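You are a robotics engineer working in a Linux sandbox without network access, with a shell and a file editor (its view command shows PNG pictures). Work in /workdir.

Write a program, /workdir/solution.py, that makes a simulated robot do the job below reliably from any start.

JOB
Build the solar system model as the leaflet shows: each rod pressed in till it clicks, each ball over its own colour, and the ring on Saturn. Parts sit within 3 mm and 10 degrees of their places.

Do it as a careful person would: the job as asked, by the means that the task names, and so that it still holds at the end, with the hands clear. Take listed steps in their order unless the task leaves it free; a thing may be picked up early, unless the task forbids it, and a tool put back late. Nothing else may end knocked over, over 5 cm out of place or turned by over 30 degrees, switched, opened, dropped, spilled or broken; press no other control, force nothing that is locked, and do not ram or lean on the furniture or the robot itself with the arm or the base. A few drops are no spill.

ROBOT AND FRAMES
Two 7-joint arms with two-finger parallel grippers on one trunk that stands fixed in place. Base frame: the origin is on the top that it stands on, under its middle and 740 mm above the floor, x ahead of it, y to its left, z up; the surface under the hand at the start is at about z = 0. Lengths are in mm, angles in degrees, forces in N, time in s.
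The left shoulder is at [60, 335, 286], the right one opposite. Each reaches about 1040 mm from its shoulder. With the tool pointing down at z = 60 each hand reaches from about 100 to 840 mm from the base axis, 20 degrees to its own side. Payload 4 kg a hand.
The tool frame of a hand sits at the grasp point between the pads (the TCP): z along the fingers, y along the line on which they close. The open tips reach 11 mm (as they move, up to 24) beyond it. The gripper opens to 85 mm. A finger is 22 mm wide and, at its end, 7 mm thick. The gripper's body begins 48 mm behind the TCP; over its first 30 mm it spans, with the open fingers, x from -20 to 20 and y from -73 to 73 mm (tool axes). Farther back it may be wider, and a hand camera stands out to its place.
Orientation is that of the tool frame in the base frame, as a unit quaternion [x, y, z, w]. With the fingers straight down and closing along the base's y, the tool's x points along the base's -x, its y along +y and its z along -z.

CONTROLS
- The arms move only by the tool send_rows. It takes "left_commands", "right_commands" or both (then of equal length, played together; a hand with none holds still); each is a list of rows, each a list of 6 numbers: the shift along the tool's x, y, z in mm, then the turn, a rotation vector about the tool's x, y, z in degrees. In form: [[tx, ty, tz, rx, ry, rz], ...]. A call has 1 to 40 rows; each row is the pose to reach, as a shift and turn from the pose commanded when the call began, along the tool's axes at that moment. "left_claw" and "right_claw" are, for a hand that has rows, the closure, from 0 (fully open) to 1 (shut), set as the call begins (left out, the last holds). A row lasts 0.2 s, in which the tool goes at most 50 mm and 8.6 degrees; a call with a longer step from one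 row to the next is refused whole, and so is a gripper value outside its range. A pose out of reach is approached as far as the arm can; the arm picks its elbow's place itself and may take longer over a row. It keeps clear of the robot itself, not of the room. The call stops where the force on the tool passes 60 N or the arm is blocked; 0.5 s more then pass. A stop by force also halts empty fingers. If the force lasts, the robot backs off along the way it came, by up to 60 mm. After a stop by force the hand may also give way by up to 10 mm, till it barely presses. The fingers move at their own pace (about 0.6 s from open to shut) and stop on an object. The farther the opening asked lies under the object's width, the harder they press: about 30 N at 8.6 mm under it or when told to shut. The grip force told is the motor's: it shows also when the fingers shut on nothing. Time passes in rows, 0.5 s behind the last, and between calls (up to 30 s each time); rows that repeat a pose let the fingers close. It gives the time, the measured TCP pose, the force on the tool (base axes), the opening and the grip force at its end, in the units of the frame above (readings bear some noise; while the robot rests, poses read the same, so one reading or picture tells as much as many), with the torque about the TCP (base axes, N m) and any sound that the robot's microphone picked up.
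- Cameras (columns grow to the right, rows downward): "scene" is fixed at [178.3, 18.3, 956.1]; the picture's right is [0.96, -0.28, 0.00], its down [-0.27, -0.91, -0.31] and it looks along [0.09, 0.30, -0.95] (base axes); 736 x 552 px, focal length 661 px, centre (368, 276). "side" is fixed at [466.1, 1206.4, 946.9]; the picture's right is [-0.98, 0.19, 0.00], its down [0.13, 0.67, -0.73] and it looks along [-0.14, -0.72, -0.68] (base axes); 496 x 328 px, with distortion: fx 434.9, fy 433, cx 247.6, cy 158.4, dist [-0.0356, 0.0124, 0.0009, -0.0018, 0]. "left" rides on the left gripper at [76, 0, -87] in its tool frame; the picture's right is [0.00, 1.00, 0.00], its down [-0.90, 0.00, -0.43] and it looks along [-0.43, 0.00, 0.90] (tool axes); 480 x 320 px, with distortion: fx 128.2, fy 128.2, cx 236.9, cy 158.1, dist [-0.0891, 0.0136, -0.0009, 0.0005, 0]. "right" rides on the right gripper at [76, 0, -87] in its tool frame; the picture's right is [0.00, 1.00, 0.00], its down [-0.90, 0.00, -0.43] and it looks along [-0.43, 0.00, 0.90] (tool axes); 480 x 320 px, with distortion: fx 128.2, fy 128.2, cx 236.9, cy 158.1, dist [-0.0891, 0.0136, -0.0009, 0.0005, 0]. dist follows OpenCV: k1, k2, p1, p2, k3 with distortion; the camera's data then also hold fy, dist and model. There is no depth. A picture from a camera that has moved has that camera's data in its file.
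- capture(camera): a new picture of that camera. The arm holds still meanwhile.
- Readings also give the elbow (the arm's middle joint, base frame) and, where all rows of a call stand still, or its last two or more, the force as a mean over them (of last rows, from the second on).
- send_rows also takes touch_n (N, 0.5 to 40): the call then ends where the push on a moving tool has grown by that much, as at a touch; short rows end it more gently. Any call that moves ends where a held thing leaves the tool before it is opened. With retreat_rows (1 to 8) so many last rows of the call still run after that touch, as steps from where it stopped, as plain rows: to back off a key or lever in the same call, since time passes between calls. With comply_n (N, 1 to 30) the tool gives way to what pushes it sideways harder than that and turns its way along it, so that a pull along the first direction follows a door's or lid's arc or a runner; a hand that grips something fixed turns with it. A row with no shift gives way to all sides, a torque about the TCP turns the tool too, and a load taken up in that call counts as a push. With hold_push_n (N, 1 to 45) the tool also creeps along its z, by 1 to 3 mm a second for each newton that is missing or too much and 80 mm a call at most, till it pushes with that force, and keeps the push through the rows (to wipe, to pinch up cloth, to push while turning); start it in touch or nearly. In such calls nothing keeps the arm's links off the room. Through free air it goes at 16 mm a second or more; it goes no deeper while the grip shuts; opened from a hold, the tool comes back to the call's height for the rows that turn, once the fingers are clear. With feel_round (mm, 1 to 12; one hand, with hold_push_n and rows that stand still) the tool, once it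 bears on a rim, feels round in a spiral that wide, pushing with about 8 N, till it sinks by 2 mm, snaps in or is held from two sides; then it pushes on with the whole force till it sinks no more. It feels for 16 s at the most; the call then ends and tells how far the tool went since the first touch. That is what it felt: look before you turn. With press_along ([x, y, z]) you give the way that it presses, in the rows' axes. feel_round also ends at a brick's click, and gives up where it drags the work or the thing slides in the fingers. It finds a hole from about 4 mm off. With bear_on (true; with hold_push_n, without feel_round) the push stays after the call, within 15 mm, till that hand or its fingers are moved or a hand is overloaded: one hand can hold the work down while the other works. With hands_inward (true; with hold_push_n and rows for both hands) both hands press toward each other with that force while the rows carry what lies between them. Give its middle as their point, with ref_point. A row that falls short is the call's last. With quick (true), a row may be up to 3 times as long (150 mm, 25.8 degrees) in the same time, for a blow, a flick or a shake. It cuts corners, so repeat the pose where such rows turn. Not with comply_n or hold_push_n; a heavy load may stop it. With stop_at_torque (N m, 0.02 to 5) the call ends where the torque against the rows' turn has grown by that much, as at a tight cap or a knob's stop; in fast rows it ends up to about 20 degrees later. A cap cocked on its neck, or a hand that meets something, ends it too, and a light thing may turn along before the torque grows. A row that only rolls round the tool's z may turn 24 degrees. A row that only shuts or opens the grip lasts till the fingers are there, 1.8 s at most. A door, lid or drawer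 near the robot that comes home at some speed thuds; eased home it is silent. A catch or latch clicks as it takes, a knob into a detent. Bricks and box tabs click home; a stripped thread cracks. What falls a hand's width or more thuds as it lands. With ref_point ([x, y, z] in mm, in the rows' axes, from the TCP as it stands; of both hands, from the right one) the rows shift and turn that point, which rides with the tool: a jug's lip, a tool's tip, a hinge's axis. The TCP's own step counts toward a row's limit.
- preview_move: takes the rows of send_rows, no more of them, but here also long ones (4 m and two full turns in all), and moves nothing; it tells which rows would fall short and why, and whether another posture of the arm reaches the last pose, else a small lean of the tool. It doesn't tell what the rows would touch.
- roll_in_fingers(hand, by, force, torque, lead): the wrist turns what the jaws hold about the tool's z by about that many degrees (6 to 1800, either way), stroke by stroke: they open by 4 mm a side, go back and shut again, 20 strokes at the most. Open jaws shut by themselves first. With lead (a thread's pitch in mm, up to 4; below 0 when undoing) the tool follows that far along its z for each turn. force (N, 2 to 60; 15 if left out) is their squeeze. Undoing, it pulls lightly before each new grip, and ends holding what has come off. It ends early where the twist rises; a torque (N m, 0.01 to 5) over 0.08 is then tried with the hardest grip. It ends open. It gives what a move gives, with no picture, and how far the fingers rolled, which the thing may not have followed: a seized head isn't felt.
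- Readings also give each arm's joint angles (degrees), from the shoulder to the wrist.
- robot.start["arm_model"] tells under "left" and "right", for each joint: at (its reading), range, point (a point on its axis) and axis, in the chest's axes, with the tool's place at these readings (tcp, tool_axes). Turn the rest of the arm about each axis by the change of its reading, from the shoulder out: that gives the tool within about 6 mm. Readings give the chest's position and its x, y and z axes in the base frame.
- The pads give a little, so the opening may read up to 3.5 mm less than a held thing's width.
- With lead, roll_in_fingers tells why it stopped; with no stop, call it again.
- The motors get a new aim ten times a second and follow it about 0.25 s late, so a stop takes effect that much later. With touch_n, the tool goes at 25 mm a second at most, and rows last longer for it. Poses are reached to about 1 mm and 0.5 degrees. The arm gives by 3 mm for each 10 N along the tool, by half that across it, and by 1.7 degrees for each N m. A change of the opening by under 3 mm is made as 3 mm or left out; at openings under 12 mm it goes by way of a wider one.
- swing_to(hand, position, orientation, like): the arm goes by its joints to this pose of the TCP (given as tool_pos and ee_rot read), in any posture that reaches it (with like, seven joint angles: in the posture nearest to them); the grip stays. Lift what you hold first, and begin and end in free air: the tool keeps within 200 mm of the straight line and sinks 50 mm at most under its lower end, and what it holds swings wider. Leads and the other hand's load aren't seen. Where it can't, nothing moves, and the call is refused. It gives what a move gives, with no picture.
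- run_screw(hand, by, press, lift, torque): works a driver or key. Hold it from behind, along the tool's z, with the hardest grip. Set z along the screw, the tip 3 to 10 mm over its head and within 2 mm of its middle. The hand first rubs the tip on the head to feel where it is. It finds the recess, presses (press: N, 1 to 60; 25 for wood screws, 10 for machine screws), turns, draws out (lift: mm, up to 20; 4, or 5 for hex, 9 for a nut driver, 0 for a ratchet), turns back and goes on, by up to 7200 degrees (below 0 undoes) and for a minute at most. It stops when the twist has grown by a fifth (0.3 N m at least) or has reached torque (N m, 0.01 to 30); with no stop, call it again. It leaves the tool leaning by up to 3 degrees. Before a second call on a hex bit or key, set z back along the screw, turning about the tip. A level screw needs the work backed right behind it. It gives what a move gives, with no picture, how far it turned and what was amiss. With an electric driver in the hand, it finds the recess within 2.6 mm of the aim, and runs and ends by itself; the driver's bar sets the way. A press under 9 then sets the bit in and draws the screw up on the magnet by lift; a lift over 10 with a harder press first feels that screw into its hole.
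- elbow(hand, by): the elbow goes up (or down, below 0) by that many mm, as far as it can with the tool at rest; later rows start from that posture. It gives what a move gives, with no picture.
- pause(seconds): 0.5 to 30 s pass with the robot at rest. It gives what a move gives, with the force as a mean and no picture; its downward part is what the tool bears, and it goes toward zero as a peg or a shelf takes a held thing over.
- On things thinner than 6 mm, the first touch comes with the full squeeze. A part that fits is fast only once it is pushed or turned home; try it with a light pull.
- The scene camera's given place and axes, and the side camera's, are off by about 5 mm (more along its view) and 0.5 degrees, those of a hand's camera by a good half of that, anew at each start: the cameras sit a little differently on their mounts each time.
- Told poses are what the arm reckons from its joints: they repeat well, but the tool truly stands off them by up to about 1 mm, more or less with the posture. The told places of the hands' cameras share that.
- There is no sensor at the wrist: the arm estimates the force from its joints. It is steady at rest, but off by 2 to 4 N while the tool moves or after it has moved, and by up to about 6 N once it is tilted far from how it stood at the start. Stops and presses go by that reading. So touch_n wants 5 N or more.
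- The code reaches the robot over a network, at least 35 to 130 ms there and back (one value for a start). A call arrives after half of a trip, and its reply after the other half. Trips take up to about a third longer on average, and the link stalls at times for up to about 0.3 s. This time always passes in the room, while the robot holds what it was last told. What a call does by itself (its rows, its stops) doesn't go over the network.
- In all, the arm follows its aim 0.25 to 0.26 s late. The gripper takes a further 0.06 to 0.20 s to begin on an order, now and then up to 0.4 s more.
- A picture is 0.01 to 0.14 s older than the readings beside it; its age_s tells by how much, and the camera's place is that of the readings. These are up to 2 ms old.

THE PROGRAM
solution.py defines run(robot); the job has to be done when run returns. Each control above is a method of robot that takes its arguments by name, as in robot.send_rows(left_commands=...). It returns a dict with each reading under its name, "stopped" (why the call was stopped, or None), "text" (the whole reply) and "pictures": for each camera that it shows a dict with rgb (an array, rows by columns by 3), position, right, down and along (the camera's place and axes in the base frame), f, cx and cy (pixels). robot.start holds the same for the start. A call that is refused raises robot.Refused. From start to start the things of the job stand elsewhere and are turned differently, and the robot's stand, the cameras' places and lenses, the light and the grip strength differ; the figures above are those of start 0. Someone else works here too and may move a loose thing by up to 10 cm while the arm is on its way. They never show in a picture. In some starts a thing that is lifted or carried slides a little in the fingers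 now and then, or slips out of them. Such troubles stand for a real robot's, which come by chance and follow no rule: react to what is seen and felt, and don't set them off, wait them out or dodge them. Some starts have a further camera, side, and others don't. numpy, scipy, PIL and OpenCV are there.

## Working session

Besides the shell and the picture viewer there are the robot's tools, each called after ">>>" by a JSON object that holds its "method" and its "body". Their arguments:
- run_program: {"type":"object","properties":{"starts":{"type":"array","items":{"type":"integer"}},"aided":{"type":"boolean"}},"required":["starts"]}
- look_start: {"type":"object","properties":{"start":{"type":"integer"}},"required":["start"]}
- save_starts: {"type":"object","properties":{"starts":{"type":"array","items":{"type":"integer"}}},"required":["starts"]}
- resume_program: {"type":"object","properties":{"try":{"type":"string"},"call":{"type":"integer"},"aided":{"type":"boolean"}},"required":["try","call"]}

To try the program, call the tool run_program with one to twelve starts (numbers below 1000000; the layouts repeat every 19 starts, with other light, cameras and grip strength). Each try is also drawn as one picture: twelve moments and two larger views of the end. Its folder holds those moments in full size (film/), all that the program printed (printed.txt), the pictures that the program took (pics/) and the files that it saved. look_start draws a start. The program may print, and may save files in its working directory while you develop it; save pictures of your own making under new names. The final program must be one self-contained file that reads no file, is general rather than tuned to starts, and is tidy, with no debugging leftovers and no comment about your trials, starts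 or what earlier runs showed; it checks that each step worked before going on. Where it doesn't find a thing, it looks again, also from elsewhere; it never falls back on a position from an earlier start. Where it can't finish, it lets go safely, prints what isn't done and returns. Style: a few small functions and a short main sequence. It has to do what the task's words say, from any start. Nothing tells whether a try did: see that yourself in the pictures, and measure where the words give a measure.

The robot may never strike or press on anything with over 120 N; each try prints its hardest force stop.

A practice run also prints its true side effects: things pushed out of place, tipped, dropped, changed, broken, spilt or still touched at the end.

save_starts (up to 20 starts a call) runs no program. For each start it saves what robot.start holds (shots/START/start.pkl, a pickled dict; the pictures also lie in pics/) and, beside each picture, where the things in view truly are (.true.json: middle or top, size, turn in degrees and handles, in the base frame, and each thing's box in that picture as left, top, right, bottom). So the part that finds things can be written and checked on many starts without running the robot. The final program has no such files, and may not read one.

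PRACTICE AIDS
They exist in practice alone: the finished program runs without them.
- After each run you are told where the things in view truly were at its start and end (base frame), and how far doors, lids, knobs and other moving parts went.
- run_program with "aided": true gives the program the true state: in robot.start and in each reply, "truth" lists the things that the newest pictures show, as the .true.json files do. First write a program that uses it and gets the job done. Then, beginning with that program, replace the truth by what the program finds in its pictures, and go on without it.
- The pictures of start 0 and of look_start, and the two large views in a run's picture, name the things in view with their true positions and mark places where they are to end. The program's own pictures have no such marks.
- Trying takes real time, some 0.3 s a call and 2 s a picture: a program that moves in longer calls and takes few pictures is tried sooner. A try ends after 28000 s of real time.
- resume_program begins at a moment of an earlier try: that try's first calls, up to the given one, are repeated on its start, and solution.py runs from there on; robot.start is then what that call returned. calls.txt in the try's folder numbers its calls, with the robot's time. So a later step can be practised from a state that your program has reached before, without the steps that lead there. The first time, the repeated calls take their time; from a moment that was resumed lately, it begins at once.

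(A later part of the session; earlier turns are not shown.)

```bash
cd /workdir; sed -n 381,760p dev/p4_job.py
```

```text
        way, darkness = spot_hole(views, part)
        rolled = Rotation.from_rotvec(np.cross(UP, part.pos - left_at) / (part.width / 2)).apply(part.axis)
        if darkness > 0.27:
            part.axis, part.lost = -way, False
        else:  # the hole is on the underside: reckon from how the ball was set down and has rolled
            part.axis = rolled if -0.3 < rolled[2] < 0.95 and not part.lost else UP


def reach_down(bench, hand, part, pose):
    """Comes down to a pose at the part, feeling for anything in the way."""
    hand.travel(pose + 45 * RISE, bench.crowd(part.pos))
    hand.push(pose[:3] + 4 * UP - hand.pose[:3], step=4, touch_n=8)
    if hand.stopped:
        tips = [(0, side * (hand.opening / 2 + 4), tip(hand.opening) + 4) for side in (-1, 1)]
        bench.felt = np.r_[bench.felt[-2:], np.insert(hand.pos + tips @ hand.axes.T, 3, 3, 1)]
        part.pos = None if part.strayed else part.pos
        raise Setback("the fingers met something on the way down")
    hand.move(pose, step=2)


def nudges(bench, part, hand, way):
    """The pushes with shut fingertips that move the part this way: cost, hand, pose behind the part, and shift."""
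    spheres, body = bench.crowd(part.pos, part), part.spheres()
    behind = part.pos - (16 + (part.foot if part.lying else part.width / 2)) * way
    behind[2] = bench.floor(np.array([behind, part.pos])).max() + 2.5
    points = behind + np.outer((0, -4, 4, -8, 8) if part.lying else [0], np.cross(UP, way))
    poses = np.concatenate([poses_at(p, tip(0) * UP, range(-45, 46, 15), bearing(way) + YAWS[::12]) for p in points])
    poses[:, 2] += 11 * np.abs(np.sin(np.radians(poses[:, 4])))
    cost = hand.rate(poses, 0, np.r_[spheres, body], 8)
    extra = np.abs(poses[:, 4]) / 20 + np.arange(len(poses)) / 50 + 2 * max(way[:2] @ TABLE_EDGES[0, :2], 0)
    for length in range(15, 130, 15):
        poses, extra, cost = poses[cost < 8], extra[cost < 8], cost[cost < 8]
        room = (np.linalg.norm(body[:, None, :3] + length * way - spheres[:, :3], axis=-1) - spheres[:, 3]).min()
        if not len(poses) or room < body[0, 3] - length / 6 or not on_table(part.pos + length * way[None], 20):
            return
        cost = np.maximum(cost, hand.rate(poses + np.r_[(length + 5) * way, 0, 0], 0, spheres, 8))
        best = np.where(cost < 8, cost + extra, np.inf)
        if np.isfinite(best.min()):
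            yield best.min() + length / 80 - min(room - body[0, 3], 25) / 8, hand, poses[best.argmin()], length * way


def nudge(bench, part):
    """Pushes a part that lies where no hand can grip it to where one can, or at least to where there is more room."""
    def frees(option):
        part.pos = np.minimum(start + option[3], bench.resting(part, start + option[3][None])[0])
        plan, part.pos = plan_turn(bench, part, hands), start
        return plan

    start, hands = part.pos, list(bench.hands.values())
    ways = heading(bearing(part.axis) + np.array([0, 180]) if part.lying else YAWS[::4])
    options = sorted((o for hand in hands for way in ways for o in nudges(bench, part, hand, way)), key=lambda o: o[0])
    if not options or start[2] > bench.floor(start[None]) + part.width / 2 + 12:
        part.pos = None
        raise Setback("no hand can get at it")
    _, hand, pose, shift = next(filter(frees, options[:20]), options[0])
    bench.use(hand).grip(0)
    reach_down(bench, hand, part, pose)
    part.pos, bench.felt = None, bench.felt[:0]
    hand.push(shift + 5 * unit(shift), step=4, touch_n=10)
    hand.push(-4 * unit(shift), step=4)
    hand.rise(45)


def take(bench, hand, part, grasp, final_tilt):
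    """Grips the part, notes how it sits in the hand, and lifts it."""
    reach_down(bench, hand, part, grasp)
    hand.grip(0)
    if not 0.75 * part.width < hand.opening < part.width + 2:
        part.rule_out(part.pos)
        raise Setback("the fingers did not close on it")
    if isinstance(part, Rod):
        if part.nest is None and part.upright and abs(part.pos[2] - part.foot - RACK_FLOOR) < 3:
            part.nest = np.r_[part.pos[:2], RACK_TOP]
        if part.lost and part.axis @ hand.axes[:, 2] > 0:
            part.axis = -part.axis
    hand.load = Load(part, hand, final_tilt)
    for each in bench.hands.values():
        each.clicked = False
    part.pos, part.axis, part.strayed, part.ruled_out, bench.felt = None, UP, True, [], bench.felt[:0]
    hand.push(12 * UP, step=4, touch_n=22)
    if hand.stopped:
        hand.grip(open_for(part))
        raise Setback("it does not come loose")
    hand.rise(18)


def plan_seat(bench, hand):
    """The pose that would set the held part in its place; None if the hand cannot."""
    load, part = hand.load, hand.load.part
    others = bench.obstacles(*(other for other in bench.parts if other.planet == part.planet))
    seat, cost = best_pose(hand, poses_at(bench.goal(part), load.middle, [load.tilt]), open_for(part), others)
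    can_stand = abs(load.axis[1]) < 0.1 and LOWEST_TILT - SPARE_TILT - 2 < load.tilt < HIGHEST_TILT + SPARE_TILT + 2
    return seat if cost < 8 and can_stand else None


def carry(bench, hand, part):
    """Brings the held part over its place, as the hand's camera sees that; gives the pose that would seat it."""
    checked = False
    for _ in range(5):
        goal, seat = bench.goal(part), plan_seat(bench, hand)
        if seat is None:
            raise Setback("its place is out of reach")
        bench.use(hand).convey(seat + (part.entry + 40) * RISE, bench.crowd(np.zeros(3)))
        view = hand.look()
        slid = 0 if isinstance(part, Rod) else slide(view, hand)
        view.hide([(*hand.pos + hand.axes @ hand.load.middle, part.width / 2)])
        disc = disc_in(view, bench.disc)
        if disc is not None:
            bench.set_disc(disc)
        elif not checked:
            checked = True
            find_disc(bench)
            continue
        shift = bench.goal(part) - goal
        if np.linalg.norm(shift) < 5:
            return seat + np.r_[shift - slid, 0, 0]
    raise Setback("the disc does not stay put")


def slide(view, hand):
    """How far to the side the held part is seen from where it is thought to be."""
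    part = copy.copy(hand.load.part)
    part.pos = expected = hand.pos + hand.axes @ hand.load.middle
    return (fit_part([view], part, [2, 2, 1]) > 0.4) * (part.pos - expected) * [1, 1, 0]


def next_try(part, misses):
    """Where the hole most likely is, given the places (x, y, height) at which the part was stopped."""
    holes = grid(around(np.zeros(2), 8), 0, 0.2).reshape(-1, 3)[:, :2]
    away = np.linalg.norm(holes[:, None] - misses[:, :2], axis=-1)
    tops = misses[:, 2] + np.maximum(part.funnel - away, 0)
    top = np.median(tops, 1)
    cost = 1.5 * np.log1p(((tops - top[:, None]) / 0.35) ** 2).sum(1) + np.log1p(((top - part.entry) / 0.6) ** 2)
    cost += 2 * np.log1p((holes ** 2).sum(1) / 1.5 ** 2) + 3 * np.exp(-(away / part.capture) ** 4).sum(1)
    return holes[cost.argmin()]


def lower_in(hand, part, seat):
    """Lowers the part till it touches; where that is too early, tries again a little to one side."""
    misses, above = np.zeros((0, 3)), part.entry + 4
    hand.push(seat[:3] + above * UP - hand.pose[:3], step=4, touch_n=6)
    if hand.stopped:
        above = hand.pos[2] - seat[2] + 5
    for _ in range(14):
        aim = seat[:3] + np.r_[next_try(part, misses) if len(misses) else (0, 0), above]
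        if len(misses) or hand.stopped:
            hand.push((aim[2] - hand.pose[2]) * UP, step=4)
            hand.move(aim, step=8)
        hand.push(-(above + 4) * UP, touch_n=5.5)
        if hand.stopped and 3 < hand.pos[2] - seat[2] < part.entry - 3.5:
            hand.push((seat[2] - 1 - hand.pose[2]) * UP, touch_n=9)
        if hand.pos[2] - seat[2] < part.entry - part.catch:
            return True
        misses = np.r_[misses, [hand.pos - seat[:3]]]
        above = max(misses[:, 2].max(), part.entry) + 3
    hand.push(40 * UP, step=8)
    return False


def press_home(bench, hand, rod):
    """Presses on the rod's top with shut fingers, harder step by step, till it clicks; tells whether it has."""
    top, spheres = bench.goal(rod) + rod.foot * UP, bench.obstacles(rod)
    poses = poses_at(top, [0, 0, tip(0)], (0, -5, -10, -15, -20, -25))
    cost = hand.rate(poses, 0, spheres, lifts=[-15, 0, 20]) + np.abs(poses[:, 4]) / 15
    cost += np.linalg.norm(tool_axes(poses) - hand.axes, axis=(1, 2)) / 5
    pose = poses[cost.argmin()]
    hand.rise(max(pose[2] + 14 - hand.pose[2], 0), 15)
    hand.grip(0)
    hand.travel(pose + 10 * RISE, spheres)
    idle, fingers = hand.force[2], hand.axes[:, 2]
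    down = unit(-UP - fingers[2] * fingers)
    hand.push(-10 * UP, step=2)
    for _ in range(12):
        if hand.clicked or hand.stopped or hand.force[2] - idle > 50 or hand.pos[2] < pose[2] - 8:
            break
        hand.push(2.5 * down, step=1.3)
    clicked = any(each.clicked for each in bench.hands.values())
    at_bottom = hand.force[2] - idle > 50 and abs(hand.pos[2] - pose[2]) < 2
    hand.push(pose[:3] + 12 * UP - hand.pose[:3], step=6)
    if not (clicked or at_bottom):
        rod.pos = None
        raise Setback("it did not go home")
    return clicked


def confirm(bench, hand, part, drop):
    """Backs off and looks whether the part, let go at drop above its place, sits there."""
    hand.rise(45, 15)
    if fit_part([hand.look()], part, [0.7, 0.7, np.clip(drop, 0.7, 3)]) < 0.3 or not bench.in_place(part):
        part.pos = bench.goal(part)
        raise Setback("it does not seem to sit right")


def resting_places(bench, part, height):
    """Places for the part's middle, with their costs: emptied rack holes, where it stays put, and the free table."""
    spots = grid(around(bench.disc, 300), 0, 40).reshape(-1, 3)
    spots = spots[on_table(spots, 80) & (bench.floor(spots) == 0)]
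    spots = spots[outside(spots, bench.crowd(spots[0])[:, [0, 1, 3]] + [0, 0, part.foot + 15])]
    nests = bench.nests()[:0] if part.lying or part is bench.ring else bench.nests()
    nests = nests[outside(nests, bench.known()[:, [0, 1, 3]] + [0, 0, part.width / 2 + 8])]
    sunk = part.entry if isinstance(part, Rod) else 0
    return [*((3, spot + height * UP) for spot in spots), *((0, nest + (height - sunk) * UP) for nest in nests)]


def regrasp_cost(hand, part, spot, ways, spheres):
    """For each direction of the part's axis, how hard it is to take it at the spot so that it can be turned up."""
    costs = []
    for tilt, turn in (LOWEST_TILT, 0), (HIGHEST_TILT, 180):
        poses = poses_at(spot, hold_for(part, part.width / 2, tilt)[0], [tilt], bearing(ways.T) + turn)
        poses[:, :3] += part.handle * ways
        costs.append(hand.rate(poses, open_for(part), spheres, 10, [0, 45]))
    return np.min(costs, 0).clip(0, 6)


def plan_rest(bench, hand):
    """The pose for setting the held part down: at the tilt meant for that, at a smaller one, or back where it was."""
    load, part = hand.load, hand.load.part
    for tilt in np.multiply(load.resting_tilt, (1, 0.6, 0)):
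        axes, options = tool_axes(np.array([0, 0, 0, 0, tilt])), []
        part.axis, fingers = axes @ load.axis, (corners(hand_boxes(part.width)[:1]) - load.middle) @ axes[2]
        for extra, spot in resting_places(bench, part, max(1 - fingers.min(), -np.min(part.underside(), 0)[2])):
            poses, spheres = poses_at(spot, load.middle, [tilt], YAWS[::2]), bench.crowd(spot)
            cost = hand.rate(poses, open_for(part), spheres, lifts=[0, 40])
            later = 0 if part.upright else regrasp_cost(hand, part, spot, tool_axes(poses) @ load.axis, spheres)
            options += zip((cost + later + extra)[cost < 6], poses[cost < 6])
        if options:
            return cheapest(options)[1]
    return load.taken_at


def put_down(bench, hand):
    """Sets the held part down gently, for a new grip."""
    load, part, pose = hand.load, hand.load.part, plan_rest(bench, hand)
    bench.use(hand).convey(pose + 40 * RISE, bench.crowd(np.zeros(3)))
    if isinstance(part, Rod) and bench.floor((pose[:3] + hand.frame @ load.middle)[None]) > 0:
        if not lower_in(hand, part, pose):
            hand.give_up(pose, "no rack hole was felt")
    else:
        hand.push(-29 * UP, step=4, touch_n=6)
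        if not hand.stopped:
            hand.push(-20 * UP, step=1, touch_n=5)
    part.pos, part.axis = hand.pos + hand.axes @ load.middle, hand.axes @ load.axis
    part.axis = UP if part.upright else part.axis
    hand.grip(open_for(part))
    hand.rise(45)


def make_room(bench, part):
    """Sets a mounted ball aside if that lets a hand get at the part; tells whether there was such a ball."""
    hands = list(bench.hands.values())
    for ball in bench.balls:
        if ball.done and not (bench.ring.done and ball.planet == bench.ring.planet):
            ball.pos = None
            helps, ball.pos = plan_turn(bench, part, hands), bench.goal(ball)
            plan = helps and plan_direct(bench, ball, hands)
            if plan:
                ball.done = False
                bench.use(plan[0]).grip(open_for(ball))
                take(bench, plan[0], ball, *plan[1:])
                put_down(bench, plan[0])
                return True
    return False


def let_go(bench):
    """Leaves both hands empty and clear of everything."""
    for hand in bench.hands.values():
        if hand.pos[2] < 200:
            if not hand.load:
                hand.grip(hand.opening + 8)
            hand.rise(45)
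        if hand.load:
            put_down(bench, hand)
    bench.park(*bench.hands.values())


def fetch(bench, part):
    """Takes the part unless it is in its place, and gives the hand. A fallen one is turned up, if need be in goes."""
    for _ in range(5):
        if part.pos is None:
            find_disc(bench)
            search(bench, part)
        if part.strayed and (isinstance(part, Rod) or not bench.in_place(part)):
            examine(bench, part)
        plan = plan_grasp(bench, part, list(bench.hands.values()))
        if plan is not None:
            hand, grasp, _ = plan
            bench.use(hand).grip(open_for(part))
            if not part.lying:
                measure(bench, hand, part, grasp)
                plan = plan_grasp(bench, part, [hand])
            if bench.in_place(part):
                return hand
        if plan is not None:
            take(bench, hand, part, *plan[1:])
            if plan_seat(bench, hand) is not None:
                return hand
            put_down(bench, hand)
        elif not make_room(bench, part):
            nudge(bench, part)
    raise Setback("it could not be taken upright")


def place(bench, hand, part):
    """Sets the held part in its place and lets go."""
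    seat = carry(bench, hand, part)
    if not lower_in(hand, part, seat):
        if isinstance(part, Ball):  # it is to be set down turned, so that its hole shows
            part.lost, hand.load.resting_tilt = True, LOWEST_TILT if hand.load.tilt > 7 else HIGHEST_TILT
        raise Setback("it does not go in")
    hand.grip(open_for(part))
    part.pos = bench.goal(part)
    if not isinstance(part, Rod):
        confirm(bench, hand, part, hand.pos[2] - seat[2])


def install(bench, part):
    """One step of the leaflet."""
    hand = fetch(bench, part)
    if hand.load:
        place(bench, hand, part)
    if isinstance(part, Rod) and not press_home(bench, hand, part) and part.lost:
        part.axis, part.lost = -UP, False
        raise Setback("it did not click, so it is tried the other way up")
    part.done = True


def review(bench):
    """Marks the balls and the ring as not done where the fixed camera does not see them in their places."""
    find_disc(bench)
    view = next(bench.overviews())
    for part in (*bench.balls, bench.ring):
        if part.done and likeness(view, part, grid(around(part.pos, 6), part.pos[2], 1).reshape(-1, 3)).max() < 0.3:
            part.done = False


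def insist(bench, name, step, *arguments, attempts=6):
    """Does a step, and begins it anew after a setback; tells whether it worked in the end."""
    for attempt in range(attempts):
        try:
            if attempt:
                let_go(bench)
            step(bench, *arguments)
            return True
        except (Setback, bench.robot.Refused) as setback:
            print(f"{name}: {setback}")
    return False


def build(bench):
    """Installs the parts in the leaflet's order, each once those under it are there.

    One that cannot be installed has another turn after the others of its kind, which may have been in the way."""
    for part in (*bench.rods, *bench.rods, *bench.balls, *bench.balls, bench.ring):
        under = [other for other in bench.parts[:bench.parts.index(part)] if other.planet == part.planet]
        if not part.done and all(other.done for other in under) and not insist(bench, part.name, install, part):
            insist(bench, part.name, let_go)


def run(robot):
    bench = Bench(robot)
    if insist(bench, "getting ready", get_ready):
        for _ in range(2):
            build(bench)
            insist(bench, "looking it over", review, attempts=2)
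    insist(bench, "clearing the hands", let_go)
    missing = [part.name for part in bench.parts if not part.done]
    print("Not done: " + ", ".join(missing) if missing else "The model is built.")
```

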